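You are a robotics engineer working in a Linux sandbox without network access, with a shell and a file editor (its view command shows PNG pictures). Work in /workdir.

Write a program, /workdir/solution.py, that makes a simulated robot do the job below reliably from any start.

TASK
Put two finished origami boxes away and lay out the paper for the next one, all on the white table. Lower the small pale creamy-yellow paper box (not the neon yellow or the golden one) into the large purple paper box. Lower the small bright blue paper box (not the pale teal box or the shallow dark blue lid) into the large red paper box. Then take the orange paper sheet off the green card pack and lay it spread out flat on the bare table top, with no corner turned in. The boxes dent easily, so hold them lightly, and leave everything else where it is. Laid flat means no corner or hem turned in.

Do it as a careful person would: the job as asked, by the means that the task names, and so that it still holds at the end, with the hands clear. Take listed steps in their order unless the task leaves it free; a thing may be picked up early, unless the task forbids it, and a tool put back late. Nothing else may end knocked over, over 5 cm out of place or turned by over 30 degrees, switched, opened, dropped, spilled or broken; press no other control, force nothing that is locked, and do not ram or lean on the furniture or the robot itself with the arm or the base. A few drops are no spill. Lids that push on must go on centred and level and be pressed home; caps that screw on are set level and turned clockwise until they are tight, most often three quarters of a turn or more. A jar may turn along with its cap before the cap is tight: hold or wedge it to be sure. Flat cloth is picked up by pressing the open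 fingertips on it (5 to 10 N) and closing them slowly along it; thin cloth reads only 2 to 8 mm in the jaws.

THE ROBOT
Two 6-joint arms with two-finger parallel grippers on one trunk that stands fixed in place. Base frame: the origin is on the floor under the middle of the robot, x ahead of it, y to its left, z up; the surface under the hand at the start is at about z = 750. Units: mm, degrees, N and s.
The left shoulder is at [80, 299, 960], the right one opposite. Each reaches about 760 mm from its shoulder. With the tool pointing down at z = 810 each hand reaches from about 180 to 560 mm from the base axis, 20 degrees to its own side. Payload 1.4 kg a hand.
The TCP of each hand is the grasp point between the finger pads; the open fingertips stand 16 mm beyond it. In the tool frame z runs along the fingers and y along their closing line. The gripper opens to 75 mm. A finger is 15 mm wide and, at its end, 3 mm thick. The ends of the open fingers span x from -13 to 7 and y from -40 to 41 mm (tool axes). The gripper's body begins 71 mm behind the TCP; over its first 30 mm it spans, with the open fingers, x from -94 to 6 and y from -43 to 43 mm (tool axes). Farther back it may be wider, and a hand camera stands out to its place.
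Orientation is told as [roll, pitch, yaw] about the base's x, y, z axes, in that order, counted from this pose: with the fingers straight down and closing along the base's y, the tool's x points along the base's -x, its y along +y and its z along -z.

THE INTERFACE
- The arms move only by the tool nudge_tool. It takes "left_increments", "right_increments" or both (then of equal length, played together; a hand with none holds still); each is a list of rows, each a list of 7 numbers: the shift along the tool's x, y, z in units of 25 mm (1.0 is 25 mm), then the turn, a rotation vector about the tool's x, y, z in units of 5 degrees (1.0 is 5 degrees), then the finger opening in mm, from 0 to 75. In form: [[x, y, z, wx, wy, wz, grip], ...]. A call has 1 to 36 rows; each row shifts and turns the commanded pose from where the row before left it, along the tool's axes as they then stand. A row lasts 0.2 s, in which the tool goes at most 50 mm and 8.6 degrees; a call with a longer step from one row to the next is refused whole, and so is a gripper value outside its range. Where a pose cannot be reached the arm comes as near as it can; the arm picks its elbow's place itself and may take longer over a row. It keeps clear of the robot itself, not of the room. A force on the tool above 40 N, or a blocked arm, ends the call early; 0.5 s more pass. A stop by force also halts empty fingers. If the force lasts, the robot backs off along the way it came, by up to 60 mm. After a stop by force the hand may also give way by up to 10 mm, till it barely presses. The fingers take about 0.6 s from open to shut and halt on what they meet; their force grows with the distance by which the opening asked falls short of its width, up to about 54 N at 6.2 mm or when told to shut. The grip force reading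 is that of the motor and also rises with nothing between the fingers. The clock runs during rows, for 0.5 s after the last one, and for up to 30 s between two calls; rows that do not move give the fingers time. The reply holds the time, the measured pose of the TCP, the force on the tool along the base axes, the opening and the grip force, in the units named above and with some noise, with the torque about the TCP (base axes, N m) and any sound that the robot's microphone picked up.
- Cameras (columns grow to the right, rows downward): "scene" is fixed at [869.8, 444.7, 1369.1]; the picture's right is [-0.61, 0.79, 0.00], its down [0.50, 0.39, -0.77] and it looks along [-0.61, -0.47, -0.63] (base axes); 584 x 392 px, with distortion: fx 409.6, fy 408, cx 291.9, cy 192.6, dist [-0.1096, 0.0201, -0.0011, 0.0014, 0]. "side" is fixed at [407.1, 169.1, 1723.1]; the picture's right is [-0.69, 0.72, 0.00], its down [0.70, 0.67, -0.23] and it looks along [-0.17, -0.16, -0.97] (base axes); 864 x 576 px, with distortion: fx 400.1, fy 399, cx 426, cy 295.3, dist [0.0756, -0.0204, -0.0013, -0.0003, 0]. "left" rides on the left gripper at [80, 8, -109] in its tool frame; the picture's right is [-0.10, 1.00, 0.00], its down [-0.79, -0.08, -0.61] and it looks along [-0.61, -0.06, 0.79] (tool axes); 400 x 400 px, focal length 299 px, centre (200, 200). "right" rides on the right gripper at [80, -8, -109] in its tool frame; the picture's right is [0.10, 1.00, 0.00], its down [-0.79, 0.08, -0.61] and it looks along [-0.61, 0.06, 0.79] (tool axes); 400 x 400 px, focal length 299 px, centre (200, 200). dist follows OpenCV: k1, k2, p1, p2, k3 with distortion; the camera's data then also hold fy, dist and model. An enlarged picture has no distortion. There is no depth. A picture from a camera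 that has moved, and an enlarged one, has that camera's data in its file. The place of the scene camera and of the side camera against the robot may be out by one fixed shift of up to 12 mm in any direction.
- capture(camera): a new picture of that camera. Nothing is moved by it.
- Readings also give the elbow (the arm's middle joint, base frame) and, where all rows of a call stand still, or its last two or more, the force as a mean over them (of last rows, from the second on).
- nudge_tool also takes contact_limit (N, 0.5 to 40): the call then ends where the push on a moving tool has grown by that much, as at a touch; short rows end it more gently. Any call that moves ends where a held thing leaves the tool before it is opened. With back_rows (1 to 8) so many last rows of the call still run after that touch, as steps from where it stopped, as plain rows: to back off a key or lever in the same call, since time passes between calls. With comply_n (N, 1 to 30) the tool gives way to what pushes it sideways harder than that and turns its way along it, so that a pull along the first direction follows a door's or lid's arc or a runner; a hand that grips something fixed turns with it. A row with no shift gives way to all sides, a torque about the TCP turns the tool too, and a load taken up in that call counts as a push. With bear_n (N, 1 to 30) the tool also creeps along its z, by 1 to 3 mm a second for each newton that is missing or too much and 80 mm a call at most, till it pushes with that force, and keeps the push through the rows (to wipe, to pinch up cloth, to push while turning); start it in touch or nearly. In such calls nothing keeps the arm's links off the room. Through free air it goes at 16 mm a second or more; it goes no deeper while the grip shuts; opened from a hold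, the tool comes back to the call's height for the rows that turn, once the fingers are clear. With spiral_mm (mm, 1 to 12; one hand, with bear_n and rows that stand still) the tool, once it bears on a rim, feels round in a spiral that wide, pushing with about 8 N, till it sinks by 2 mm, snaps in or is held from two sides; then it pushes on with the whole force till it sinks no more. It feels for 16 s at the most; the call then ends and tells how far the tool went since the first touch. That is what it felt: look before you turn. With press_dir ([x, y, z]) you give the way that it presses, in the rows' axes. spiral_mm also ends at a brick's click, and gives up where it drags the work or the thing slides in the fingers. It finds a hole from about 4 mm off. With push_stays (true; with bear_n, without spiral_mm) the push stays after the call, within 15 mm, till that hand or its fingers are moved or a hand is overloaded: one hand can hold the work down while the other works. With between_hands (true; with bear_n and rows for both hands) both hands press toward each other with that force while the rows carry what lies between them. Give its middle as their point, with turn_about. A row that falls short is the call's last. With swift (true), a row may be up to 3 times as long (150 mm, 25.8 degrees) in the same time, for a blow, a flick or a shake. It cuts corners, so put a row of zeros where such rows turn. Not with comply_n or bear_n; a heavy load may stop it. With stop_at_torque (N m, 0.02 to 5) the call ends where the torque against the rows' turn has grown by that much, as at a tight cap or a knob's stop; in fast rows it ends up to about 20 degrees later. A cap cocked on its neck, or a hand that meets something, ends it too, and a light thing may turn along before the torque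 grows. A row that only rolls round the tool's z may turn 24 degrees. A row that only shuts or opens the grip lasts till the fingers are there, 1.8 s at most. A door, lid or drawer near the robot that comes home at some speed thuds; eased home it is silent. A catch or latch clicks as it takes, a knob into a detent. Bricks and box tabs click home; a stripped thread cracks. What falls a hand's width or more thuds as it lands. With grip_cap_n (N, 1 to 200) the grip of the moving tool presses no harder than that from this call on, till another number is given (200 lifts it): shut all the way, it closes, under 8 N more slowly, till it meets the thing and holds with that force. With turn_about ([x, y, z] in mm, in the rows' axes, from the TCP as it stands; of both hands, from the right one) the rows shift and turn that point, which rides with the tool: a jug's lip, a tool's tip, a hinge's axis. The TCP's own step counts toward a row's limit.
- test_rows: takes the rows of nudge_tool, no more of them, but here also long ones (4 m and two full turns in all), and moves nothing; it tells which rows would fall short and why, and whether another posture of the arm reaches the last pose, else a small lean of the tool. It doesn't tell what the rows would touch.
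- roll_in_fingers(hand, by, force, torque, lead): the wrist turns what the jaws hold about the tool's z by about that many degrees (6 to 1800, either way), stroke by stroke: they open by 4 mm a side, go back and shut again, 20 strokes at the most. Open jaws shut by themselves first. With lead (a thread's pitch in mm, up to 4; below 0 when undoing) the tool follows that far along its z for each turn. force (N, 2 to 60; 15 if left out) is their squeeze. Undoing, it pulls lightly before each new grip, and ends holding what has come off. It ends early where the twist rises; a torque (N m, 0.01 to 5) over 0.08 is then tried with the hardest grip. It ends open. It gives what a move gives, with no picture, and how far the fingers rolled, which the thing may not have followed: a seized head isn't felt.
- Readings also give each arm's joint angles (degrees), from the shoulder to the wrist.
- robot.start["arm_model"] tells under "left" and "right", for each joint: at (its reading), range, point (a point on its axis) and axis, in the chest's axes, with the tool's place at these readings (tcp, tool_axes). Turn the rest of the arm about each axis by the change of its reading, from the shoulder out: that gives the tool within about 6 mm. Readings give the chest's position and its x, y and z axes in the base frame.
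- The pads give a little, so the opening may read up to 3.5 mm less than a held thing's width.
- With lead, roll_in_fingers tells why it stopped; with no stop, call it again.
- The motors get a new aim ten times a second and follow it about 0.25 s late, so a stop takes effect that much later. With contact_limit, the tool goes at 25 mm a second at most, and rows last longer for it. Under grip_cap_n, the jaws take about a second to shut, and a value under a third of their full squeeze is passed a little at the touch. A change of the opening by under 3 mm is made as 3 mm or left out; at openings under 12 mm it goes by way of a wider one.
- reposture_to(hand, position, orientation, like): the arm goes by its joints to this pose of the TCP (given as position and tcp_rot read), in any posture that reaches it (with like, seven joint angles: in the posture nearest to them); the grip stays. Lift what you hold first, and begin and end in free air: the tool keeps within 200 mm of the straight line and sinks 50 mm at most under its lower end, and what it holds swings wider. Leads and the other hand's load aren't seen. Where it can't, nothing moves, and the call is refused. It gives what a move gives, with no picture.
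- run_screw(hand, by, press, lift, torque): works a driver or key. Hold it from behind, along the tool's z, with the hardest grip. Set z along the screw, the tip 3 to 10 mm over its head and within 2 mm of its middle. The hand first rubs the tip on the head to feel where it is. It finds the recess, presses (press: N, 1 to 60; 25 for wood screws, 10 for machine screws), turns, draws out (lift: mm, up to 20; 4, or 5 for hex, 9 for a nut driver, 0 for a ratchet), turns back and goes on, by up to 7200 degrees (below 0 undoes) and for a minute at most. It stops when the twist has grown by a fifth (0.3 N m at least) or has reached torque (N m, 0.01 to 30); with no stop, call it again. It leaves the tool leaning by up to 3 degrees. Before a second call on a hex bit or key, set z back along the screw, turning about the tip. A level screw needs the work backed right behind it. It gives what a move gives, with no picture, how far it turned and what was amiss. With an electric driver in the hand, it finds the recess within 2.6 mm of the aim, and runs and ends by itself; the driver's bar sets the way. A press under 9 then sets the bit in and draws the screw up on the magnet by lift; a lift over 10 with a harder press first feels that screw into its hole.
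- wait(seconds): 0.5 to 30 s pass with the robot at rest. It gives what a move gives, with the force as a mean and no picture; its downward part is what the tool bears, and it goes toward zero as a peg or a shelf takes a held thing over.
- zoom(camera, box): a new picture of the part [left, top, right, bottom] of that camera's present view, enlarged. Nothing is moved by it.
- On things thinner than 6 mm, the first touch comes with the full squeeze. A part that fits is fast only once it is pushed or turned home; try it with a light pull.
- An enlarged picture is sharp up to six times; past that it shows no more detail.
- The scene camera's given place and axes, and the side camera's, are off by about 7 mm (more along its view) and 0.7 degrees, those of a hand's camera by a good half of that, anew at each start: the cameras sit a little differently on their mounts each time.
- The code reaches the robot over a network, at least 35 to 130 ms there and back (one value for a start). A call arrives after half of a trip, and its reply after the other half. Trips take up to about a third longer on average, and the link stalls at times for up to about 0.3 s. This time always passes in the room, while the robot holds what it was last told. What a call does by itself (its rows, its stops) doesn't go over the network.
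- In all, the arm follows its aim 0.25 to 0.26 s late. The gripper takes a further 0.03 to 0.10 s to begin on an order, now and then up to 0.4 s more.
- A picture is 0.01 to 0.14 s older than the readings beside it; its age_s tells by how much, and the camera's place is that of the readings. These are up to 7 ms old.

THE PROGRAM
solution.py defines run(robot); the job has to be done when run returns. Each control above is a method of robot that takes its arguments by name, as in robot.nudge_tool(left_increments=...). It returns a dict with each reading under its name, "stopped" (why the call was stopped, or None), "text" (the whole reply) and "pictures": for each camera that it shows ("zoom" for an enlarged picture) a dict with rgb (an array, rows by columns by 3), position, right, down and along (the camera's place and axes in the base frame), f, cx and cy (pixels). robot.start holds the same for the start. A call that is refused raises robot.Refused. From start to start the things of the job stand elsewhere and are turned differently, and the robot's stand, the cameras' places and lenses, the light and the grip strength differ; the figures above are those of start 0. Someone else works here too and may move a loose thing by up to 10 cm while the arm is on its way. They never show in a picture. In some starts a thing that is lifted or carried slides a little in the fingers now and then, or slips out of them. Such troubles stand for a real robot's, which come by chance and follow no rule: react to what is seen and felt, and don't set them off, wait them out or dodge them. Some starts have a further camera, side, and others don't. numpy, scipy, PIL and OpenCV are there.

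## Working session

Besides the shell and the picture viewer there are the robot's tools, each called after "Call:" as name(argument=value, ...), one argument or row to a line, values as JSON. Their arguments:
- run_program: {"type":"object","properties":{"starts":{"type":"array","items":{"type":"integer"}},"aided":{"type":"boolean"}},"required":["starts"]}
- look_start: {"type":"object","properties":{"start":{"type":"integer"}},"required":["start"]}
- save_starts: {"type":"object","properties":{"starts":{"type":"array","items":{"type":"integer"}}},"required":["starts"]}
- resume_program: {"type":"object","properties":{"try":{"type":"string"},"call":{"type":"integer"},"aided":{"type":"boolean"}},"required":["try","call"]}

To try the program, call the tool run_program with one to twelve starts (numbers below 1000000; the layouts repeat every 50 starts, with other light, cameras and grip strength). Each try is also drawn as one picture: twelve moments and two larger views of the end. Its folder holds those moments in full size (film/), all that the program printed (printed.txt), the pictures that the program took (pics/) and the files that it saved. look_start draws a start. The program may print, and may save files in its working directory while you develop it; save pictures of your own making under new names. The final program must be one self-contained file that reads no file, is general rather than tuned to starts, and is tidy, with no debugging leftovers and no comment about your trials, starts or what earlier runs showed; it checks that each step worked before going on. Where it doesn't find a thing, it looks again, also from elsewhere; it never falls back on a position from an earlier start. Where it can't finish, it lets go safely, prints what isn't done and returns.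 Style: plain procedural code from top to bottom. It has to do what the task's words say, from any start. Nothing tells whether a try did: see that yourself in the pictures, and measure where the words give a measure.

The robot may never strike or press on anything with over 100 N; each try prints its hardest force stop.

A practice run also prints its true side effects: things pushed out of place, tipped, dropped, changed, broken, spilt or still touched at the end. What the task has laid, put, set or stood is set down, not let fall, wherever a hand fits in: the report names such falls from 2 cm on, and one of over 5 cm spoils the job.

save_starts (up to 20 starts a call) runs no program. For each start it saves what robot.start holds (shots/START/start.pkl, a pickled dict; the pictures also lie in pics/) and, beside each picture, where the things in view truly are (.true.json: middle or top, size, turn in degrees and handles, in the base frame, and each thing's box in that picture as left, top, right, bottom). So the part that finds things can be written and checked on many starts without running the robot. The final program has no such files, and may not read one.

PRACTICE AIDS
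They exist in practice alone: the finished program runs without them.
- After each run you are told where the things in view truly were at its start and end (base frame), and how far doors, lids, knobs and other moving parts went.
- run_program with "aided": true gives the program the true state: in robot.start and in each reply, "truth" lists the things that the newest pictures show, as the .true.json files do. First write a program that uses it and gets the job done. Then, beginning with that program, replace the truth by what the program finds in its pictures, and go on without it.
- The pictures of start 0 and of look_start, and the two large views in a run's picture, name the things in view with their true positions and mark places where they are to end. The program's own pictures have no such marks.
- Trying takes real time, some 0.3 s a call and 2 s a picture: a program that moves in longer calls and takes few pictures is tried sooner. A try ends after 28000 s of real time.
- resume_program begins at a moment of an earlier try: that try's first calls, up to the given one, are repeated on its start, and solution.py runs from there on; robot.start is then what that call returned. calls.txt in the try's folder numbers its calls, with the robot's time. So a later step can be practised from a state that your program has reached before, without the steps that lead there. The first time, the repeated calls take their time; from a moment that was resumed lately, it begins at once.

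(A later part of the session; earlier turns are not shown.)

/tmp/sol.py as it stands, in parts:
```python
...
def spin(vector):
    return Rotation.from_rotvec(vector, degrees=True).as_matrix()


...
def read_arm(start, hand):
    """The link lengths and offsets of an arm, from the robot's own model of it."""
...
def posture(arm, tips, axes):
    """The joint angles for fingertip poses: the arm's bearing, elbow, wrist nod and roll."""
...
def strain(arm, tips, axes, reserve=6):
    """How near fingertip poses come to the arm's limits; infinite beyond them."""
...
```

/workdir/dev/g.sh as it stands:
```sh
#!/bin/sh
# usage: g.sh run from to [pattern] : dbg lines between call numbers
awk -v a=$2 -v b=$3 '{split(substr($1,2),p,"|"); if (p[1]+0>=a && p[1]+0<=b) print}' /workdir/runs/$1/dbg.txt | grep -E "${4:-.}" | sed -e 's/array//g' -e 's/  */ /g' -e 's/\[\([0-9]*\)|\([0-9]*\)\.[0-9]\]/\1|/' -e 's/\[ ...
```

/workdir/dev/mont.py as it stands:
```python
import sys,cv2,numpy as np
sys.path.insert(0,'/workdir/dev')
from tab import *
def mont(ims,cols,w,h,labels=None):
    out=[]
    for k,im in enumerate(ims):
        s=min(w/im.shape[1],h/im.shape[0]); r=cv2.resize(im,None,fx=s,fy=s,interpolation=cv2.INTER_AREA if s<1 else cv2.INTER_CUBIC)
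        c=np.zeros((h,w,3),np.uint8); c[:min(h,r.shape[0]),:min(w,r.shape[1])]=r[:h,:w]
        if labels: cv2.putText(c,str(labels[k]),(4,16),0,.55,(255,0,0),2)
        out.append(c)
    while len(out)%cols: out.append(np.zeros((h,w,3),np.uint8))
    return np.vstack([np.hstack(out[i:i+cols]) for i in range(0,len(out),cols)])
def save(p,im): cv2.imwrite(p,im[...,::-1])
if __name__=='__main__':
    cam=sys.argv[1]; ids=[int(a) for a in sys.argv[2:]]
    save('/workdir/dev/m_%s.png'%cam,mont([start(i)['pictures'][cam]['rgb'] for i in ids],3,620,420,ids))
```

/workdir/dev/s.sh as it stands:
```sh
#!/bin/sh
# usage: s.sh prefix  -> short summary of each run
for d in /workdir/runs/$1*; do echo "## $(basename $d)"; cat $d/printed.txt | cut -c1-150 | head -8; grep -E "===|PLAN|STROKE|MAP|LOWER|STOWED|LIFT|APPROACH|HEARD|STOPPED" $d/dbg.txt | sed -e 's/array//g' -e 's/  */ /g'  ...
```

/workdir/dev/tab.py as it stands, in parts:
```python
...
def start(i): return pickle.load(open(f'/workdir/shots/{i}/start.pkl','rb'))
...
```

View /workdir/dev/c.png

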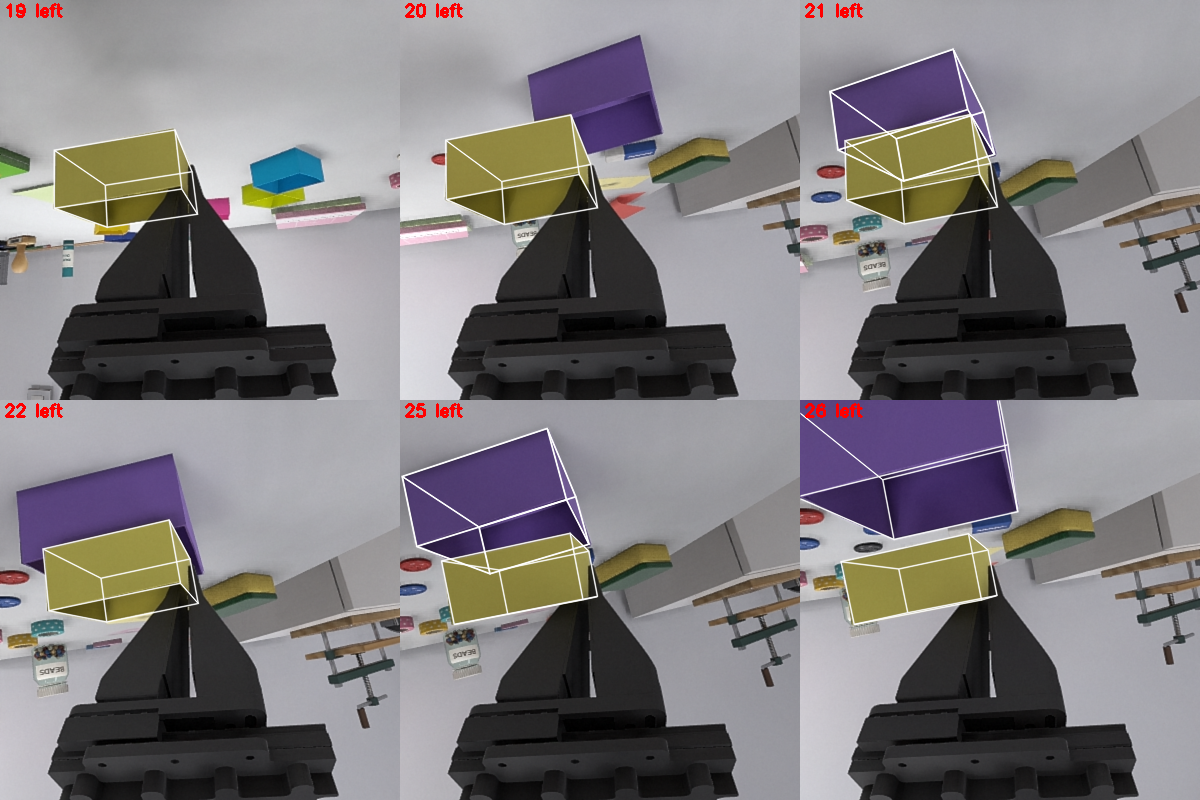

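View /workdir/runs/044_start2105/film/05_139s.png

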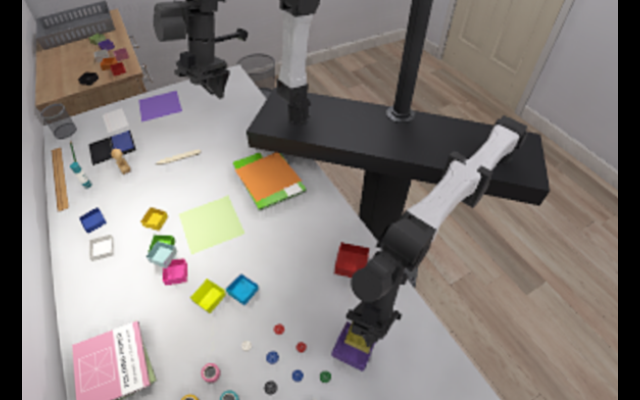

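```bash
cd /workdir && cat dev/load.py | head -30; python3 - <<'E'
import sys; sys.path.insert(0,'/workdir/dev')
from load import *
import pickle
L=pickle.load(open('runs/044_start2105/log.pkl','rb'))
st=pickle.load(open(sorted(glob.glob('/workdir/shots/*/start.pkl'))[0],'rb'))
arm=read_arm(st,'left'); print(arm)
for i in (21,22,25,26,27,28):
    tip,axes=L[i]['tool']['left']
    print(i,tip.round(1),posture(arm,tip,axes).ravel().round(1),L[i]['reading']['left_joint angles'])
tip,axes=L[22]['tool']['left']
ax=axes@spin([-1,4.7,1.5]).T
for dz in (0,-20,-43):
    print(posture(arm,np.array([684.4,22.8,840.4+dz]),ax).ravel().round(1), strain(arm,np.array([684.4,22.8,840.4+dz]),ax,0))
E
```

```text
import glob,sys,types,json,pickle,numpy as np,cv2
sys.path.insert(0,'/workdir/dev')
from mont import mont,save,truth,start
src=''.join(open(f).read() for f in sorted(glob.glob('/workdir/src/[a-z]_*.py')))
open('/tmp/sol.py','w').write(src)
exec(compile(src,'/tmp/sol.py','exec'),globals())
NAMES={'pale yellow':'pale yellow paper box','blue':'blue paper box','purple':'purple large paper box','red':'red large paper box','sheet':'orange paper sheet','pack':'sealed card pack'}
np.set_printoptions(precision=2,suppress=True,linewidth=200)
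def true_thing(T,n):
    t=T[NAMES[n]]
    if n=='sheet':
        c=np.array(t['own_corners']); return dict(name=n,at=c.mean(0),axes=turn('z',bearing(c[1]-c[0])))
    return dict(name=n,at=np.array([*t['centre'][:2],t['foot_top_z'][0]]),axes=turn('z',t['yaw']))
def draw(pic,ts,k=1):
    im=cv2.resize(pic['rgb'],None,fx=k,fy=k,interpolation=cv2.INTER_CUBIC)
    for t in ts:
        if t is None: continue
        uv=np.clip((project(pic,corners(t['name'],t['at'],t['axes']))+.5)*k-.5,-5000,5000)
        for a in range(8):
            for b in range(a):
                if (CORNERS[a]!=CORNERS[b]).sum()==1: cv2.line(im,*[tuple(np.round(uv[c]*4).astype(int).tolist()) for c in(a,b)],(255,255,255) if t['name'] in BOXES else (0,0,255),1,cv2.LINE_AA,2)
    return im
{'foot': array([ 60.1, 300.1, 960.1]), 'shoulder': np.float64(20.01224625073357), 'upper': np.float64(263.9747715218255), 'fore': np.float64(252.27050957256182), 'last': np.float64(73.94346729415007), 'kink': np.float64(-13.766470320259032), 'wrist': array([ -41.04,   -0.05, -182.31])}
21 [645.7  46.1 835. ] [-26.9  43.7  20.1  -5.7] [26.9, 58.5, 0.0, 57.3, 20.2, 103.4, 5.7]
22 [672.   30.2 803.2] [-27.   16.8  31.7 -10.3] [27.0, 75.2, 0.0, 30.9, 31.5, 104.1, 10.3]
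25 [654.   37.7 836.3] [-28.1  47.4  12.1  -5.6] [28.1, 58.1, 0.0, 61.3, 12.0, 106.6, 5.6]
26 [681.3  16.3 840.7] [-27.8  44.7   3.5  -7. ] [27.8, 61.6, 0.0, 58.5, 3.5, 103.7, 7.0]
27 [679.   20.3 830.1] [-27.2  44.7   4.4  -6.9] [27.1, 62.2, 0.0, 58.4, 4.5, 102.1, 6.8]
28 [680.5  21.  807.7] [-26.9  46.    0.6  -6.6] [26.9, 64.5, 0.0, 59.7, 0.6, 101.7, 6.6]
[-27.   17.2  29.3 -10.7] [0.8]
[-27.   21.   25.2 -10.7] [0.63]
[-27.   23.6  21.3 -10.7] [0.53]
```

```bash
cd /workdir && python3 - <<'E'
import pickle,glob,os
for d in sorted(glob.glob('runs/0[34]*')):
    if not os.path.exists(d+'/log.pkl'): continue
    if int(os.path.basename(d)[:3])<34: continue
    try: L=pickle.load(open(d+'/log.pkl','rb'))
    except Exception as ex: continue
    out=[]
    for e in L:
        if e['cam'] in('left','right') and 'reading' in e:
            j=e['reading'].get(e['cam']+'_joint angles')
            if j and j[3]-13.8<33: out.append('%d:%.0f(F%.0f)'%(e['n'],j[3]-13.8,sum(x*x for x in e['reading'][e['cam']+'_force'])**.5))
    if out: print(os.path.basename(d),' '.join(out))
E
grep -l "passed its limit" runs/0[234]*/printed.txt; echo; grep -c "held thing left" runs/04*/printed.txt | grep -v ":0"
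```

```text
038_start2005 120:29(F10) 122:21(F15) 126:19(F17) 131:19(F15) 136:18(F14) 138:30(F11) 142:29(F8)
038_start2011 61:18(F1)
039_start2019 73:27(F4) 75:22(F2) 78:27(F8)
044_start2105 78:17(F15)
044_start3005 79:30(F1) 81:25(F17) 83:25(F2)
044_start3011 45:22(F6)
044_start3019 279:13(F8) 284:18(F1) 286:21(F4) 291:25(F4)
044_start3042 85:19(F3) 88:22(F3) 92:21(F5) 95:25(F14)
runs/023_start105/printed.txt
runs/023_start142/printed.txt
runs/024_start105/printed.txt
runs/025_start142/printed.txt
runs/026_start142/printed.txt
runs/027_start142/printed.txt
runs/034_start302/printed.txt
runs/035_start305/printed.txt
runs/044_start2105/printed.txt

runs/040_start2040/printed.txt:1
runs/044_start2105/printed.txt:2
runs/044_start3005/printed.txt:2
runs/044_start3011/printed.txt:1
runs/044_start3040/printed.txt:1
```

```bash
cd /workdir && sh dev/s.sh 044_start3019 50; sh dev/s.sh 044_start3046 50; sh dev/s.sh 044_start3005 30;  sh dev/s.sh 044_start3011 30
```

```text
## 044_start3019
The pale yellow box did not come up with the fingers.
4|9 PLAN pale yellow right h -19 side -1 lean 24 cost 0.30 ('pale yellow', ([ 330., -180., 750.]));19|52 APPROACH True True;31|66 LIFT ok;40|78 LOWER True held;54|95 STOWED False False ;54|95 PLAN pale yellow left h -34 side -1 lean 44 cost 0.79 ('purple', ([641.2, 3. , 761. ]));58|114 APPROACH True False;58|114 PLAN pale yellow right h 53 side -1 lean 0 cost 0.00 ('pale yellow', ([ 465., -180., 750.]));72|167 APPROACH True True;82|187 LIFT ok;91|196 LOWER True held;107|215 STOWED False False ;107|215 PLAN pale yellow right h -65 side -1 lean 0 cost 0.00 ('pale yellow', ([ 330., -225., 750.]));118|256 APPROACH True True;124|264 LIFT ok;131|272 LOWER True held;148|291 STOWED False False ;148|291 PLAN pale yellow left h -94 side -1 lean 44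 cost 0.78 ('purple', ([641.1, 2.9, 761.3]));153|310 APPROACH True False;153|310 PLAN pale yellow right h -5 side -1 lean 36 cost 2.74 ('purple', ([641.1, 2.9, 761.3]));177|350 APPROACH True True;236|412 LIFT FAILED;244|421 STOWED False False ;244|421 PLAN pale yellow left h -94 side -1 lean 44 cost 0.77 ('purple', ([641.2, 3. , 760.9]));248|440 APPROACH True False;248|440 PLAN pale yellow left h -95 side -1 lean 40 cost 1.52 ('purple', ([641.2, 3. , 760.9]));257|449 APPROACH True True;271|464 LIFT ok;286|486 LOWER True held;302|510 STOWED True True ;302|510 === STOW pale yellow True;304|510 PLAN blue right h -19 side -1 lean 18 cost 0.14 ('red', ([469.9, -42.7, 752. ]));317|531 APPROACH True True;321|538 LIFT ok;334|551 LOWER True held;348|570 STOWED True True ;348|570 === STOW blue True;352|570 MAP room -75.0 best 55.5;352|570 STROKE ('right', -30, 25, ([ 186.9, -440.5, 762.5]), ([ 289.6, -362.8, 762.5]), 15, 93);355|579 STROKE ('right', 0, 25, ([ 200.4, -431.3, 760.7]), ([ 269.1, -324.1, 760.7]), 15, 94);357|583 STROKE ('right', 0, 0, ([ 195.8, -408.2, 775.6]), ([ 286.8, -344. , 775.6]), 13, 93);360|589 STROKE ('right', 0, 25, ([ 193.3, -431. , 765.7]), ([ 262. , -323.9, 765.7]), 15, 94);362|593 STROKE ('right', 0, 0, ([ 196. , -432.4, 775.6]), ([ 285.1, -342.9, 775.6]), 15, 93);381|630 MAP room -48.0 best 55.5;381|630 STROKE ('right', -45, 0, ([ 351.2, -289.2, 756.5]), ([ 426.1, -236.1, 756.5]), 11, 19);384|638 STROKE ('right', -45, 0, ([ 343.8, -282.9, 758.9]), ([ 418.7, -229.9, 758.9]), 11, 19);403|672 === INSPECT (np.True_, np.True_) ;403|672 === SHEET True;
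## 044_start3046
4|8 PLAN pale yellow right h -1 side 1 lean 18 cost 0.13 ('pale yellow', ([420., 90., 750.]));7|24 APPROACH False False;13|28 STOWED False False ;13|28 PLAN pale yellow right h -20 side -1 lean 24 cost 0.23 ('pale yellow', ([420., 90., 750.]));25|50 APPROACH True True;35|62 LIFT ok;46|76 LOWER True held;63|101 STOWED False False ;63|101 PLAN pale yellow left h -87 side 1 lean 12 cost 0.06 ('purple', ([560.3, 229.7, 756.1]));72|117 APPROACH True True;78|131 LIFT ok;87|153 LOWER True held;104|176 STOWED True True ;104|176 === STOW pale yellow True;106|176 PLAN blue right h 70 side 1 lean 0 cost 0.00 ('red', ([349.4, -37.1, 750.3]));119|197 APPROACH True True;135|216 LIFT ok;145|229 LOWER True held;197|312 STOWED True True ;197|312 === STOW blue True;203|321 MAP room -75.0 best 24.0;203|321 STROKE ('right', 0, 25, ([ 181.2, -228.4, 762.5]), ([ 183.9, -336.8, 762.5]), 10, 238);206|341 MAP room -75.0 best 24.0;206|341 STROKE ('right', 0, 25, ([ 181.2, -228.4, 762.5]), ([ 183.9, -336.8, 762.5]), 10, 238);211|349 MAP room -75.0 best 24.0;211|349 STROKE ('right', 0, 25, ([ 181.2, -228.4, 762.5]), ([ 183.9, -336.8, 762.5]), 10, 238);213|349 MAP room -75.0 best 24.0;213|349 STROKE ('right', 0, 25, ([ 181.2, -228.4, 762.5]), ([ 183.9, -336.8, 762.5]), 10, 238);215|362 MAP room -75.0 best 24.0;215|362 STROKE ('right', 0, 25, ([ 181.2, -228.4, 762.5]), ([ 183.9, -336.8, 762.5]), 10, 238);220|388 STROKE ('right', 0, 25, ([ 188.5, -234.5, 762.8]), ([ 199.6, -291.1, 762.8]), 6, 303);235|417 MAP room -75.0 best 37.5;235|417 STROKE ('right', 0, 25, ([ 189.3, -285.3, 758.3]), ([ 181.1, -349.7, 758.3]), 7, 210);239|433 MAP room -75.0 best 37.5;239|433 STROKE ('right', 0, 25, ([ 189.3, -285.3, 758.3]), ([ 181.1, -349.7, 758.3]), 7, 210);241|433 MAP room -75.0 best 37.5;241|433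 STROKE ('right', 0, 25, ([ 189.3, -285.3, 758.3]), ([ 181.1, -349.7, 758.3]), 7, 210);248|467 MAP room -75.0 best 37.5;248|467 STROKE ('right', 0, 25, ([ 189.3, -285.3, 758.3]), ([ 181.1, -349.7, 758.3]), 7, 209);251|479 STROKE ('right', 0, 25, ([ 188.6, -267.7, 751.7]), ([ 186.2, -325.3, 751.7]), 6, 214);266|508 MAP room -70.5 best 28.5;266|508 STROKE ('right', -90, 0, ([ 232.1, -400.5, 753.5]), ([ 312.1, -510.7, 753.5]), 16, 94);269|520 STROKE ('right', -90, 0, ([ 235.5, -390.1, 759.3]), ([ 315.6, -500.3, 759.3]), 16, 94);320|614 === INSPECT (np.True_, np.True_) ;320|614 === SHEET True;
## 044_start3005
The left hand: stopped in row 16 (left hand): the held thing left the tool; the commanded pose is now the measured one
The left hand: stopped in row 2 (left hand): the held thing left the tool; the commanded pose is now the measured one
4|9 PLAN pale yellow right h -20 side -1 lean 28 cost 0.32 ('pale yellow', ([ 420., -180., 750.]));14|45 APPROACH True True;30|65 LIFT ok;39|77 LOWER True held;53|94 STOWED False False ;53|94 PLAN pale yellow left h -61 side 1 lean 44 cost 0.80 ('purple', ([656.2, 25.2, 750.5]));66|116 APPROACH True True;72|124 LIFT ok;73|128 move l [637.4 52.8 834.3] err [-0.3 -7.8 18.5] [ 1.5 -1.8 -0.2] STOPPED stopped in row 16 (left hand): ;74|128 LOWER False held;81|138 LOWER True held;87|146 move l [683.2 16.8 787.4] err [-2.9 0.4 -4.7] [0. 0.6 0.2] STOPPED stopped in row 2 (left hand): the he;97|163 STOWED True True ;97|163 === STOW pale yellow True;99|163 PLAN blue right h -21 side -1 lean 18 cost 0.23 ('red', ([450.7, -27.2, 745.3]));115|186 APPROACH True True;119|192 LIFT ok;127|202 LOWER True held;144|227 STOWED True True ;144|227 === STOW blue True;149|234 MAP room -75.0 best 51.0;149|234 STROKE ('right', 0, 25, ([ 183. , -378.2, 762.5]), ([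 299.3, -312.1, 762.5]), 15, 107);152|244 STROKE ('right', -90, 0, ([ 221.8, -393.5, 765.6]), ([ 324.4, -315.6, 765.6]), 15, 104);156|256 STROKE ('right', -90, 0, ([ 225.5, -391.5, 763.5]), ([ 328.1, -313.6, 763.5]), 15, 103);173|290 MAP room -52.5 best 51.0;173|290 STROKE ('right', 90, 0, ([ 365.7, -251.8, 755.3]), ([ 536. , -212.5, 755.3]), 19, 39);176|301 STROKE ('right', 90, 0, ([ 348.9, -213.7, 758.8]), ([ 519.2, -174.4, 758.8]), 19, 40);198|349 === INSPECT (np.True_, np.True_) ;198|349 === SHEET True;
## 044_start3011
The right hand: stopped in row 23 (right hand): the held thing left the tool; the commanded pose is now the measured one
4|10 PLAN pale yellow right h -20 side -1 lean 12 cost 0.07 ('purple', ([ 394.1, -119.1, 758.7]));15|25 APPROACH True True;19|30 LIFT ok;27|41 LOWER True held;41|58 STOWED True True ;41|58 === STOW pale yellow True;43|58 PLAN blue right h -18 side -1 lean 0 cost 0.30 ('red', ([ 215.9, -153.2, 754.2]));52|75 APPROACH True True;56|81 LIFT ok;57|87 move r [ 232.9 -174.4 834.8] err [10.2 -2.9 1.3] [ 0.9 -0.1 1.9] STOPPED stopped in row 23 (right hand):;58|87 LOWER False held;67|94 LOWER True held;83|113 STOWED True True ;83|113 === STOW blue True;102|146 MAP room -75.0 best 10.5;102|146 STROKE None;110|169 MAP room -75.0 best 10.5;110|169 STROKE None;112|169 MAP room -75.0 best 19.5;112|169 STROKE ('right', 0, 25, ([ 198.1, -310. , 762.6]), ([ 267.8, -300.8, 762.6]), 7, 383);114|178 MAP room -75.0 best 19.5;114|178 STROKE ('right', 0, 25, ([ 198.1, -310. , 762.6]), ([ 267.8, -300.8, 762.6]), 7, 383);118|194 MAP room -75.0 best 19.5;118|194 STROKE ('right', 0, 25, ([ 198.1, -310. , 762.6]), ([ 267.8, -300.8, 762.6]), 7, 383);120|194 MAP room -75.0 best 19.5;120|194 STROKE ('right', 0, 25, ([ 198.1, -310. , 762.6]), ([ 267.8, -300.8, 762.6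]), 7, 383);123|210 STROKE ('right', 0, 25, ([ 197.8, -341.8, 759.8]), ([ 254.2, -320.3, 759.8]), 7, 386);138|238 MAP room -75.0 best 19.5;138|238 STROKE ('right', 0, 25, ([ 189.4, -327.1, 759. ]), ([ 247.4, -280.8, 759. ]), 9, 151);141|253 MAP room -75.0 best 19.5;
```

```bash
cd /workdir && sh dev/g.sh 044_start3019 148 182 . 170; sh dev/g.sh 044_start3019 230 258 . 170
```

```text
148| follow #41 purple [629.1 11.8 755.8] yaw 21 up [-0.4 -0.] m 0.98 s 0.99 
148| INSIDE 0.00 -0.043
148| follow #41 purple [640.9 2.9 763.4] yaw 21 up [-0.6 -0.1] m 0.98 s 1.00 
148| INSIDE 0.00 -0.037
148| STOWED False False 
148| find py [349.9 -233.1 757.] yaw -4 up [-0.2 0.1] m 0.92 s 0.97 
148| PLAN py left h -94 side -1 lean 44 cost 0.78 ('purple', ([641.1, 2.9, 761.3]))
152| move l [325.9 -196.9 856.] err [-0.9 0.2 -2.] [0.1 0.1 -0.1] 
153| follow #42 py [333.4 -209.2 735.2] yaw -5 up [2.6 -0.8] m 0.98 s 0.54 
153| APPROACH True False
153| PLAN py right h -5 side -1 lean 36 cost 2.74 ('purple', ([641.1, 2.9, 761.3]))
155| move l [260. 440. 1040.] err [1.7 -2.7 -1.5] [-0.6 -0.2 0.7] 
157| move r [302. -233.5 839.3] err [-0.8 0.2 -0.5] [0.1 -0. 0.2] 
158| follow #43 py [330.9 -234.7 734.6] yaw -0 up [4.6 3.9] m 0.95 s 0.98 
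159| REACH right hand out of reach, approached as far as the arm can row 6 (row 6: the arm would meet the robot's body; short by 7.0 mm and 1.0 degrees)
160| REACH right hand out of reach, approached as far as the arm can row 2 (row 2: the arm would meet the robot's body; short by 4.0 mm and 1.0 degrees)
161| REACH right hand out of reach, approached as far as the arm can row 2 (row 2: the arm would meet the robot's body; short by 6.0 mm and 1.0 degrees)
162| REACH right hand out of reach, approached as far as the arm can row 2 (row 2: the arm would meet the robot's body; short by 6.0 mm and 1.0 degrees)
162| move r [322.4 -258.7 792.] err [-10.9 14.6 25.1] [-0.1 -0.1 4.1] 
163| follow #44 py [330.5 -233.5 734.6] yaw -1 up [5.2 4.5] m 0.96 s 0.98 
164| REACH right hand out of reach, approached as far as the arm can row 2 (row 2: the arm would meet the robot's body; short by 4.0 mm and 0.0 degrees)
165| REACH right hand out of reach, approached as far as the arm can row 2 (row 2: the arm would meet the robot's body; short by 4.0 mm and 0.0 degrees)
166| REACH right hand out of reach, approached as far as the arm can row 2 (row 2: the arm would meet the robot's body; short by 3.0 mm and 0.0 degrees)
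167| REACH right hand out of reach, approached as far as the arm can row 2 (row 2: the arm would meet the robot's body; short by 4.0 mm and 0.0 degrees)
167| move r [331.9 -258.3 770.6] err [-20.7 13.8 46.6] [-1. -0.1 3.8] 
168| follow #45 py [330.3 -233.6 734.7] yaw -1 up [5.3 4.8] m 0.96 s 0.98 
169| REACH right hand out of reach, approached as far as the arm can row 2 (row 2: the arm would meet the robot's body; short by 3.0 mm and 0.0 degrees)
170| REACH right hand out of reach, approached as far as the arm can row 2 (row 2: the arm would meet the robot's body; short by 3.0 mm and 0.0 degrees)
171| REACH right hand out of reach, approached as far as the arm can row 3 (row 3: the arm would meet the robot's body; short by 5.0 mm and 0.0 degrees)
172| REACH right hand out of reach, approached as far as the arm can row 3 (row 3: the arm would meet the robot's body; short by 5.0 mm and 0.0 degrees)
172| move r [336.3 -258.9 747.4] err [-25.3 14.3 69.6] [-1.3 -0.1 3.9] 
173| follow #46 py [330. -233.6 734.9] yaw -1 up [5.5 4.8] m 0.96 s 0.98 
174| REACH right hand out of reach, approached as far as the arm can row 2 (row 2: the arm would meet the robot's body; short by 3.0 mm and 0.0 degrees)
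175| REACH right hand out of reach, approached as far as the arm can row 2 (row 2: the arm would meet the robot's body; short by 3.0 mm and 0.0 degrees)
176| REACH right hand out of reach, approached as far as the arm can row 3 (row 3: the arm would meet the robot's body; short by 5.0 mm and 0.0 degrees)
177| REACH right hand out of reach, approached as far as the arm can row 3 (row 3: the arm would meet the robot's body; short by 4.0 mm and 0.0 degrees)
177| move r [336.1 -258.9 747.6] err [-25.3 14.1 69.2] [-1.4 0. 3.9] 
177| APPROACH True True
178| fingers 2.3 1.6 0.1
179| fingers 6.5 7.4 0.0
180| fingers 2.0 2.5 0.0
181| fingers 6.5 7.0 0.0
182| fingers 1.8 2.2 0.1
230| fingers 1.5 1.3 0.0
231| fingers 6.5 6.5 0.1
232| fingers 1.5 2.0 0.0
233| fingers 6.5 5.9 0.1
234| fingers 0 0.0 11.3
235| move r [310.4 -245.1 896.1] err [-2.1 -1.1 -4.7] [0.1 0.5 -0.2] 
236| hold None 
236| LIFT FAILED
237| fingers 6.5 5.9 0.1
238| move r [308.4 -246.2 941.5] err [-1. -0.3 -0.8] [-0.2 0.1 -0.1] 
239| fingers 26 25.9 0.1
240| move r [260. -440. 1040.] err [0.9 1.1 2.1] [-0. -0.3 0.3] 
244| follow #51 purple [629.1 11.8 755.8] yaw 21 up [-0.5 -0.] m 0.98 s 0.99 
244| INSIDE 0.00 -0.043
244| follow #51 purple [641. 2.9 763.2] yaw 21 up [-0.6 -0.1] m 0.98 s 1.00 
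244| INSIDE 0.00 -0.037
244| STOWED False False 
244| find py [349.7 -233. 757.8] yaw -4 up [-0.2 0.1] m 0.93 s 0.97 
244| PLAN py left h -94 side -1 lean 44 cost 0.77 ('purple', ([641.2, 3. , 760.9]))
247| move l [325.6 -196.9 856.8] err [-0. 1.2 0.3] [-0. 0.3 -0.3] 
248| follow #52 py [332.8 -209.2 735.3] yaw -5 up [2.5 -0.7] m 0.98 s 0.52 
248| APPROACH True False
248| PLAN py left h -95 side -1 lean 40 cost 1.52 ('purple', ([641.2, 3. , 760.9]))
249| move l [311.9 -175.2 838.3] err [1.7 -3. -0.3] [-0.1 -0.3 0.4] 
250| follow #53 py [334.1 -208.9 735.6] yaw -5 up [3.6 -1.6] m 0.97 s 1.00 
252| move l [310.7 -197.4 792.2] err [1.5 -0.8 0.8] [0. -0.2 0.3] 
253| follow #54 py [336.5 -210.7 737.1] yaw -5 up [3.8 -2.4] m 0.97 s 0.99 
254| move l [311.5 -210.1 772.8] err [-1.5 -0.3 -0.6] [0.2 -0.1 0.2] 
255| follow #55 py [337. -211.2 738.5] yaw -6 up [3.6 -2.7] m 0.97 s 0.99 
256| move l [311. -215.4 751.] err [-0.5 0.5 -0.1] [0.1 0. -0.4] 
257| follow #56 py [338.4 -212.5 739.1] yaw -5 up [3.5 -2.8] m 0.95 s 0.96 
257| APPROACH True True
258| fingers 2.3 1.4 0.4
```

```bash
cd /workdir && sh dev/g.sh 044_start3046 145 222 . 150
```

```text
145| hold #42 tip in box [-0.4 25.6 4.7] pitch -2 F 2.6 blue [349.8 -19. 797.9] yaw -13 up [-0.8 -3.8] m 0.96 s 0.87 
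145| follow #42 red [350.4 -20.6 752.2] yaw -13 up [-1.2 -4.1] m 0.97 s 0.44 
145| LOWER True held
147| move r [326.7 -15.9 780.2] err [-1.3 -0.4 -1.3] [-0.1 0.1 -0.2] 
148| hold #43 tip in box [-0.6 25.8 4.] pitch -2 F 2.3 blue [350.8 -21.2 774.9] yaw -13 up [-0.9 -4.] m 0.97 s 0.86 
150| move r [326.5 -16. 759.6] err [0.4 0.3 -0.5] [0. -0.1 -0.] 
151| fingers 6.5 6.5 0.1
153| move r [326.8 -16.8 807.7] err [-0.2 -0.6 -0.] [-0. 0.3 -0.] 
154| fingers 26 26.6 0.1
155| move r [326.5 -17.2 860.] err [0.6 -1. -0.2] [0. 0. 0.1] 
156| move r [260. -440. 1040.] err [-1.2 0.6 -1.] [-0.8 -0.4 -0.] 
159| move l [400. 60. 960.] err [-0.5 0.2 4.] [0.2 -0.4 -0.4] 
163| move l [260. 440. 1040.] err [1.4 -2.1 -0.5] [-0.3 0.2 0.2] 
164| move r [400. -60. 960.] err [2. -2. 5.] [-0. -0.6 0.8] 
168| move r [260. -440. 1040.] err [3.3 1.2 -1.2] [0.5 0.2 -0.7] 
169| move l [480. 300. 960.] err [-1.2 0.8 3.] [0.2 -0.3 0.] 
173| move l [260. 440. 1040.] err [2.5 -1. -4.5] [-0.1 0.9 0.3] 
174| move r [480. -300. 960.] err [0.3 -1.8 2.9] [-0.2 -0.4 0.4] 
178| move r [260. -440. 1040.] err [2.9 -0.1 -1.1] [0.3 0.4 -0.3] 
180| move l [380. 540. 960.] err [1.5 0.6 0.8] [-0.1 -0.1 -0.1] 
185| move l [260. 440. 1040.] err [-0.4 -0.7 -0.] [0.2 0. 0.2] 
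186| move r [380. -540. 960.] err [-0.9 4. 1.9] [-0.7 0.1 -0.8] 
191| move r [260. -440. 1040.] err [-1.5 0.8 -0.6] [-0.1 0.1 -0.2] 
192| move l [300. 100. 960.] err [-5. -0.1 0.8] [-0. 0.4 -0.1] 
195| find red [350.8 -26.2 736.5] yaw -13 up [0.4 -2.2] m 0.87 s 0.47 
197| follow #68 red [347.9 -49.7 741.1] yaw -9 up [0.5 -1.] m 0.98 s 0.60 
197| INSIDE 0.56 0.039
197| follow #68 red [345.4 -36. 746.3] yaw -10 up [-1.4 -1.7] m 0.95 s 0.44 
197| INSIDE 0.56 0.001
197| STOWED True True 
197| === STOW blue True
199| move l [260. 440. 1040.] err [0.9 -0.1 -1.3] [0.2 0.1 -0.2] 
201| find sheet [165.8 -289. 760.9] yaw -40 up [-0.2 -0.3] m 0.87 s 0.65 
203| sight #72 scene sheet [166.9 -287.1 762.5] yaw -40 up [-0.4 -0.3] m 0.96 s 0.70 | pack [168. -287.4 750.] yaw -44 up [-0. -0.] m 0.71 s 0.17 
203| sight #72 side None | None
203| MAP room -75.0 best 24.0
203| STROKE ('right', 0, 25, ([181.2, -228.4, 762.5]), ([183.9, -336.8, 762.5]), 10, 238)
205| move l [165.8 -100.4 945.7] err [3.7 2.6 2.7] [-0.8 0. -0.8] 
206| sight #73 left None | None
206| MAP room -75.0 best 24.0
206| STROKE ('right', 0, 25, ([181.2, -228.4, 762.5]), ([183.9, -336.8, 762.5]), 10, 238)
207| REACH left hand out of reach, approached as far as the arm can row 9 (row 9: the arm would meet the robot's body; short by 4.0 mm and 1.0 degrees
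208| REACH left hand out of reach, approached as far as the arm can row 1 (row 1: the arm would meet the robot's body; short by 3.0 mm and 1.0 degrees
209| REACH left hand out of reach, approached as far as the arm can row 1 (row 1: the arm would meet the robot's body; short by 4.0 mm and 1.0 degrees
210| REACH left hand out of reach, approached as far as the arm can row 1 (row 1: the arm would meet the robot's body; short by 4.0 mm and 1.0 degrees
210| move l [-27.3 -177.5 902.5] err [80.3 35.3 19.7] [9.6 5.5 23.8] 
211| sight #74 left None | None
211| MAP room -75.0 best 24.0
211| STROKE ('right', 0, 25, ([181.2, -228.4, 762.5]), ([183.9, -336.8, 762.5]), 10, 238)
213| sight #76 scene sheet [166.9 -287.1 762.5] yaw -40 up [-0.4 -0.3] m 0.96 s 0.69 | pack [168.1 -287.8 750.] yaw -44 up [-0. 0.] m 0.72 s 0.17 
213| sight #76 side None | None
213| MAP room -75.0 best 24.0
213| STROKE ('right', 0, 25, ([181.2, -228.4, 762.5]), ([183.9, -336.8, 762.5]), 10, 238)
214| move l [230.8 -178.6 902.5] err [-1. -0.5 2.5] [-0.8 -0.1 -0.] 
215| sight #77 left None | None
215| MAP room -75.0 best 24.0
215| STROKE ('right', 0, 25, ([181.2, -228.4, 762.5]), ([183.9, -336.8, 762.5]), 10, 238)
217| move l [260. 440. 1040.] err [3.6 -1.6 -1.1] [-0.3 0.1 0.5] 
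219| move r [181.2 -228.4 832.5] err [1.4 1.2 0.5] [0. -0.4 -0.3] 
220| follow #78 sheet [156.8 -267.3 762.8] yaw -44 up [-1.1 -0.4] m 0.98 s 0.38 
220| STROKE ('right', 0, 25, ([188.5, -234.5, 762.8]), ([199.6, -291.1, 762.8]), 6, 303)
221| move r [188.5 -234.5 807.8] err [-2.2 1.2 0.3] [-0.5 0.3 0.3] 
222| move r [188.5 -234.5 779.8] err [1.2 -0.1 -0.7] [-0.1 0. 0.2] 
```

```bash
cd /workdir && cat src/d_find.py src/g_sheet.py
```

```text
# ---------------------------------------------------------------- finding things

def calibrate_hands(bot):
    """Measure each hand camera against its fingertips, from a second place if need be."""
    for hand in HANDS:
        picture = develop(bot["reading_at_start"]["pictures"][hand])
        for outward in (0, 60, 120):
            if outward or bot["grip"][hand] < OPEN - 1:
                park(bot, hand, outward)
                set_fingers(bot, hand, OPEN)
                picture = look(bot, hand)
            shift = mount_error(picture, *tool(bot, hand))
            if shift is not None:
                bot["mount"][hand] = shift
                break


def best_of(pictures, name):
    """The best sighting of a thing; the fixed cameras place it better from afar."""
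    height = TABLE + (13 if name in ("pale yellow", "sheet") else 0)
    behind = [other for other in BOXES if other != name and name in BOXES]
    best, worth = None, 0
    for picture in pictures:
        thing = locate(picture, name, height, behind=behind)
        if merit(thing) * (1 if picture["fixed"] else 0.85) > worth:
            best, worth = thing, merit(thing) * (1 if picture["fixed"] else 0.85)
    return best


def overview(bot):
    """Pictures from the fixed cameras with the hands parked; notes where the boxes are."""
    for hand in HANDS:
        park(bot, hand)
    pictures = [look(bot, camera) for camera in bot["lens"]]
    sightings = [best_of(pictures, name) for name in BOXES]
    bot["things"] = {thing["name"]: thing for thing in sightings if thing}
    return pictures


def find(bot, name, pictures):
    """A thing as the pictures show it, else as a search with the hands does; or None."""
    thing = best_of(pictures, name)
    for (x, y, heading), hand in itertools.product(LOOKOUTS, HANDS):
        if merit(thing) > 0.48:
            break
        side = 1 if hand == "left" else -1
        go_to(bot, hand, np.array([x, side * y, TABLE + 210]), pointing(side * heading, 12), OPEN)
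        views = [look(bot, camera) for camera in (hand, *bot["lens"])]
        thing = max(thing, best_of(views, name), key=merit)
    return thing


def close_views(bot, point, radius):
    """Yield lists of pictures round a point: the fixed cameras', then some from a hand."""
    pictures = [look_at(bot, camera, point, radius) for camera in bot["lens"]]
    yield [picture for picture in pictures if picture]
    poses = []
    for hand, heading, lean in itertools.product(HANDS, range(-150, 180, 30), (-12, 0, 12, 24)):
        axes = pointing(heading, lean)
        tip = point + axes @ CAMERA * min(radius, 220) / -CAMERA[2]
        poses.append((strain(bot["arm"][hand], tip, axes)[0] + lean / 40, heading, hand, tip, axes))
    for _ in range(2):
        cost, heading, hand, tip, axes = min(poses, key=lambda pose: pose[0])
        poses = [pose for pose in poses if abs(wrap(pose[1] - heading)) > 45]
        if np.isfinite(cost) and go_to(bot, hand, tip, axes, OPEN):
            yield [look(bot, hand)]


def in_sight(picture, points):
    """Which points a picture shows, leaving out those behind the robot or seen too flat."""
    eye = picture["position"]
    rays = points - eye
    rays /= np.linalg.norm(rays, axis=-1, keepdims=True)
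    clear = sample(np.ones(picture["hue"].shape, np.float32), project(picture, points)) > 0.99
    clear &= rays @ picture["axes"][:, 2] > 0.5
    clear &= rays[..., 2] < (-0.3 if picture["fixed"] else -0.6)
    for height in np.linspace(*BEAM[:, 2], 4):
        hit = (eye + rays * (height - eye[2]) / np.minimum(rays[..., 2:], -0.01))[..., :2]
        clear &= ~((hit > BEAM[0, :2] - 15) & (hit < BEAM[1, :2] + 15)).all(-1)
    limbs = picture["limbs"] - eye
    distance = np.linalg.norm(limbs, axis=1)
    return clear & (rays @ limbs.T < np.sqrt(np.maximum(distance ** 2 - 75 ** 2, 0))).all(-1)


def table_map(pictures, points):
    """Two masks over a grid: where bare table was seen, and where anything else was.

    The first picture that shows a place decides. Grey edges beside a coloured thing
    are its shadow; elsewhere they belong to something white.
    """
    bare, taken = np.zeros((2, *points.shape[:2]), bool)
    for picture in pictures:
        brightness = np.log(np.maximum(cv2.GaussianBlur(picture["value"], (0, 0), 0.8), 0.05))
        robot = dull(picture, 0.35, 0.07) if picture["fixed"] else dull(picture, 0.5, 0.16)
        masks = (cv2.morphologyEx(brightness, cv2.MORPH_GRADIENT, np.ones((3, 3))) > 0.07,
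                 cv2.GaussianBlur(picture["saturation"], (0, 0), 1.0) > 0.085, grow(robot, 3))
        pixels = project(picture, points)
        rough, tinted, dark = (sample(mask.astype(np.float32), pixels) > 0.5 for mask in masks)
        tinted = without_crumbs(tinted)
        other = tinted | without_crumbs(rough & ~grow(tinted, 4))
        known = in_sight(picture, points) & ~(dark | bare | taken)
        bare |= known & ~other
        taken |= known & other
    return bare, taken


# ---------------------------------------------------------------- the sheet

def find_pack(picture, near):
    """The card pack at or near a point, or None.

    Little of it may show and its label is as white as the table, so nearness counts too.
    """
    signs = evidence(picture, "pack", ["sheet"])
    votes = np.maximum(signs, -0.3)
    best = (-np.inf, None, None)
    for heading in range(0, 180, 4):
        points = lattice(np.array([near[0], near[1], TABLE + 7]), heading, 4, 60)
        shares = cv2.blur(sample(votes, project(picture, points)), (37, 53))
        scores = (shares - np.linalg.norm(points - points[60, 60], axis=2) / 1000)[27:-27, 27:-27]
        cell = np.unravel_index(scores.argmax(), scores.shape)
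        if scores[cell] > best[0]:
            best = (scores[cell], points[27:, 27:][cell] - UP * 7, turn("z", heading))
    pack = refine(picture, signs, "pack", *best[1:], (8, 8, 0.1, 0.1, 0.1, 3))
    return pack if pack["match"] > 0.4 and pack["seen"] > 0.06 else None


def drape(pack, points):
    """The height of the sheet at points on or beside the pack."""
    return TABLE + SIZE["pack"][2] * np.clip(1 - gap_to(pack, points) / 70, 0, 1)


def sight_sheet(picture, near, pack):
    """The sheet and the pack as one picture shows them, or Nones."""
    sheet = locate(picture, "sheet", TABLE + 7, near, 220)
    if merit(sheet) < 0.7:
        return None, None
    pack = find_pack(picture, (pack or sheet)["at"]) or pack
    if pack is None:
        return None, None
    heights = drape(pack, corners("sheet", sheet["at"], sheet["axes"]))
    at = ground(picture, project(picture, sheet["at"]), heights.mean())
    slant = (0.5 if picture["fixed"] else 3) + np.ptp(heights) / 4
    signs = evidence(picture, "sheet")
    return refine(picture, signs, "sheet", at, sheet["axes"], (9, 9, 0.1, slant, slant, 5)), pack


def register(picture, seen, sheet):
    """The picture with its camera shifted, so that it shows the sheet where another does."""
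    swing = sheet["axes"] @ facing(seen["axes"], heading_of(sheet["axes"])).T
    return dict(picture, axes=swing @ picture["axes"],
                position=sheet["at"] + swing @ (picture["position"] - seen["at"]))


def fringe(picture, points):
    """Which points the sheet, or the blur round it, hides in a picture."""
    mask = grow(coloured(picture, "sheet"), 4).astype(np.float32)
    return sample(mask, project(picture, points)) > 0.5


def surroundings(pictures, sheet, pack):
    """Maps on a grid round the sheet, in its own axes, for planning its way.

    room: the gap to anything but bare table that it would have with its middle there;
    toll: the cost of passing there; footing: that of pressing there, since a press near
    the pack's edge creases the sheet; raised: where the pack is.
    """
    points = lattice(sheet["at"] * [1, 1, 0] + UP * TABLE, heading_of(sheet["axes"]), CELL, 100)
    bare, taken = table_map(pictures, points)
    to_sheet, to_pack = gap_to(sheet, points), gap_to(pack, points)
    covered = to_sheet < 5
    for picture in pictures:
        covered |= (to_sheet < 35) & fringe(picture, points)
    taken &= ~covered
    free = ~without_crumbs(~bare & ~covered) & (to_pack > 0)
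    half = SIZE["sheet"][0] / 2
    room = ndimage.distance_transform_cdt(np.pad(free, 1))[1:-1, 1:-1] * CELL - half
    beside = ~free & (to_pack > 25)
    burden = 300.0 * (beside & taken) + 12 * beside + (to_pack < 0)
    bulky = ndimage.binary_opening(ndimage.binary_fill_holes(beside & taken), np.ones((5, 5)))
    graze = half + 14 - cv2.distanceTransform(np.uint8(~bulky), cv2.DIST_C, 3) * CELL
    toll = (1 + ndimage.uniform_filter(burden, int(2 * half / CELL) + 4)
            + 0.04 * np.clip(graze, 0, None) ** 2)
    footing = np.where(to_pack < 0, 2 * ramp(to_pack, -35, -20), 4 * ramp(to_pack, 100, 50))
    inner = np.s_[28:-28:2, 28:-28:2]
    return {"room": room[inner], "toll": toll[inner], "footing": footing[inner],
            "raised": to_pack[inner] < 0}


def neighbours(costs):
    """The least of the costs beside each cell, and of those across its corners."""
    padded = np.pad(costs, ((0, 0), (1, 1), (1, 1)), constant_values=np.inf)
    along = np.minimum(padded[:, :-2], padded[:, 2:])
    across = np.minimum(padded[:, 1:-1, :-2], padded[:, 1:-1, 2:])
    return np.minimum(along[..., 1:-1], across), np.minimum(along[..., :-2], along[..., 2:])


def pressing_costs(bot, maps, points):
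    """The ways of pressing on the sheet, and what each costs with its middle at each point."""
    presses, efforts = [], []
    for hand, (heading, lean) in itertools.product(HANDS, PRESS_POSES):
        axes = pointing(heading, lean)
        reach = np.maximum(*(strain(bot["arm"][hand], points.reshape(-1, 3) + UP * lift, axes)
                             for lift in (0, 45)))
        reach = reach.reshape(points.shape[:2]) + maps["footing"]
        if lean:
            reach = np.where(maps["raised"], reach + 0.5, np.inf)
        for cell in PRESS_CELLS if np.isfinite(reach).any() else ():
            presses.append((hand, axes, cell))
            efforts.append(maps["toll"] + (np.abs(cell).max() / 6) ** 4
                           + ndimage.shift(reach, np.negative(cell), order=0, cval=np.inf))
    return presses, np.array(efforts, np.float32)


def costs_to_go(efforts, room):
    """Spread the cost of the way from the roomy spots: while pressing, and once let go."""
    resting = (90 * ramp(room, 45, 13)).astype(np.float32)
    pressing = np.full_like(efforts, np.inf)
    for _ in range(90):
        loose = np.minimum(resting, pressing.min(0) + 25)
        straight, diagonal = neighbours(pressing)
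        cheaper = efforts + np.minimum(np.minimum(straight, diagonal + 0.41 * efforts), loose)
        if np.array_equal(cheaper, pressing):
            break
        pressing = cheaper
    return pressing, loose


def plan_stroke(bot, maps, sheet):
    """The first stroke on the cheapest way to a roomy spot, with that way's cost; or None.

    A stroke keeps one heading and one place on the sheet, and never crosses the pack's edge.
    """
    middle = len(maps["room"]) // 2
    points = lattice(sheet["at"], heading_of(sheet["axes"]), STRIDE, middle)
    presses, efforts = pressing_costs(bot, maps, points)
    if not presses:
        return None
    pressing, loose = costs_to_go(efforts, maps["room"])
    first_steps = neighbours(pressing[:, middle - 1:middle + 2, middle - 1:middle + 2])
    opening = efforts[:, middle, middle] + np.minimum(*first_steps)[:, 1, 1]
    if np.isinf(opening.min()):
        return None
    costs, (hand, axes, cell) = pressing[opening.argmin()], presses[opening.argmin()]
    route = [(middle, middle)]
    while True:
        row, column = route[-1]
        nearby = [(row + i, column + j) for i in (0, -1, 1) for j in (0, -1, 1) if i or j]
        onward = min((place for place in nearby if min(place) >= 0 and max(place) < len(costs)),
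                     key=lambda place: costs[place])
        if len(route) > 1 and loose[row, column] <= costs[onward]:
            break
        route.append(onward)
    return {"hand": hand, "axes": axes, "cost": opening.min(),
            "points": [points[row + cell[0], column + cell[1]] for row, column in route]}


def study(bot, sheet, pack):
    """Map the table round the sheet, from the more places the dearer its way seems.

    Returns the sheet, the pack, the maps and the stroke (None if there is none).
    """
    registered, maps, stroke = [], None, None
    around = [sheet["at"] + 130 * turn("z", angle)[:, 0] for angle in range(0, 360, 60)]
    places = [sheet["at"]] + sorted(around, key=lambda place: -apart(place, (0, 0)))
    views = itertools.chain(*(close_views(bot, place, 380) for place in places))
    for count, pictures in enumerate(views):
        for picture in pictures:
            seen, seen_pack = sight_sheet(picture, sheet["at"], pack)
            if seen and not registered:
                sheet, pack = seen, seen_pack
            if seen:
                registered.append(register(picture, seen, sheet))
        if registered:
            maps = surroundings(registered, sheet, pack)
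            stroke = plan_stroke(bot, maps, sheet)
            if stroke and stroke["cost"] < 140 + 25 * count:
                break
    return sheet, pack, maps, stroke


def aim_stroke(bot, maps, sheet, stroke, leeway):
    """Hover over the stroke's start and plan it anew from where the hand sees the sheet.

    The wrist has play, so the sheet's heading is kept and tells how far the hand is turned.
    None if the sheet is farther than the leeway from its mapped place: it may have been moved.
    """
    mapped, heading = sheet["at"], heading_of(sheet["axes"])
    for _ in range(4):
        hand, axes, start = stroke["hand"], stroke["axes"], stroke["points"][0]
        for back, height in ((60, 70), (30, 70), (0, 70), (0, 45), (0, 130)):
            hover = start + UP * height + turn("z", heading_of(axes)) @ [-back, 0, 0]
            widened = hover + np.outer((-20, 20), axes[:, 1])
            seen = (strain(bot["arm"][hand], widened, axes).max() < (3 if back else np.inf)
                    and go_to(bot, hand, hover, axes, OPEN) and follow(look(bot, hand), sheet))
            if seen:
                break
        else:
            return None
        twist, tip = wrap(heading - heading_of(facing(seen["axes"], heading))), tool(bot, hand)[0]
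        sheet = dict(sheet, at=tip + turn("z", twist) @ (seen["at"] - tip))
        if abs(twist) > 14 or apart(sheet["at"], mapped) > leeway:
            return None
        stroke = plan_stroke(bot, maps, sheet)
        if stroke is None or (stroke["hand"] == hand and np.allclose(stroke["axes"], axes)):
            break
    return stroke


def drag(bot, hand, axes, points):
    """Press the fingertips on the first point, draw them along the others, and lift."""
    if touch_down(bot, hand, points[0], axes):
        for point in points[:0:-5][::-1] + 2 * points[-1:]:
            tip, turned = tool(bot, hand)
            goal = np.array([*point[:2], tip[2]])
            if apart(tip, goal) > 3 and not glide(bot, hand, goal, turned, 12, **light_push(axes)):
                break
    rise(bot, hand, TABLE + 60, step=8)


def inspect(bot, sheet):
    """Look closely: is there bare table all along the sheet's edges, and does it lie flat?"""
    heading = heading_of(sheet["axes"])
    level = dict(sheet, at=sheet["at"] * [1, 1, 0] + UP * TABLE, axes=turn("z", heading))
    points = lattice(level["at"], heading, 2, 45)
    margin = np.abs(gap_to(level, points) - 6) < 1.5
    registered, flat = [], False
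    for pictures in close_views(bot, level["at"], 170):
        for picture in pictures:
            seen = follow(picture, level)
            if merit(seen) > 0.65:
                registered.append(register(picture, seen, level))
                flat |= min(seen["match"], seen["seen"]) > 0.93
        bare, taken = table_map(registered, points)
        for picture in registered:
            taken &= ~fringe(picture, points)
        if taken[margin].any():
            return False, flat
        if bare[margin].mean() > 0.9 and flat:
            break
    return bare[margin].mean() > 0.7, flat


def lay_sheet(bot):
    """Slide the sheet off the pack; True once it is seen flat with bare table all round."""
    pack, last = None, None
    for _ in range(16):
        sheet = find(bot, "sheet", overview(bot))
        if sheet is None:
            print("The orange sheet is nowhere to be seen.")
            return False
        if pack and gap_to(pack, sheet["at"]) > 40:
            clear, flat = inspect(bot, sheet)
            if clear:
                return flat
        sheet, pack, maps, stroke = study(bot, sheet, pack)
        if stroke is None:
            print("No way was found to slide the sheet to a bare spot.")
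            return False
        unmoved, last = last and apart(last["at"], sheet["at"]) < 20, sheet
        stroke = aim_stroke(bot, maps, sheet, stroke, 70 if unmoved else 33)
        if stroke:
            drag(bot, stroke["hand"], stroke["axes"], stroke["points"])
    return False
```

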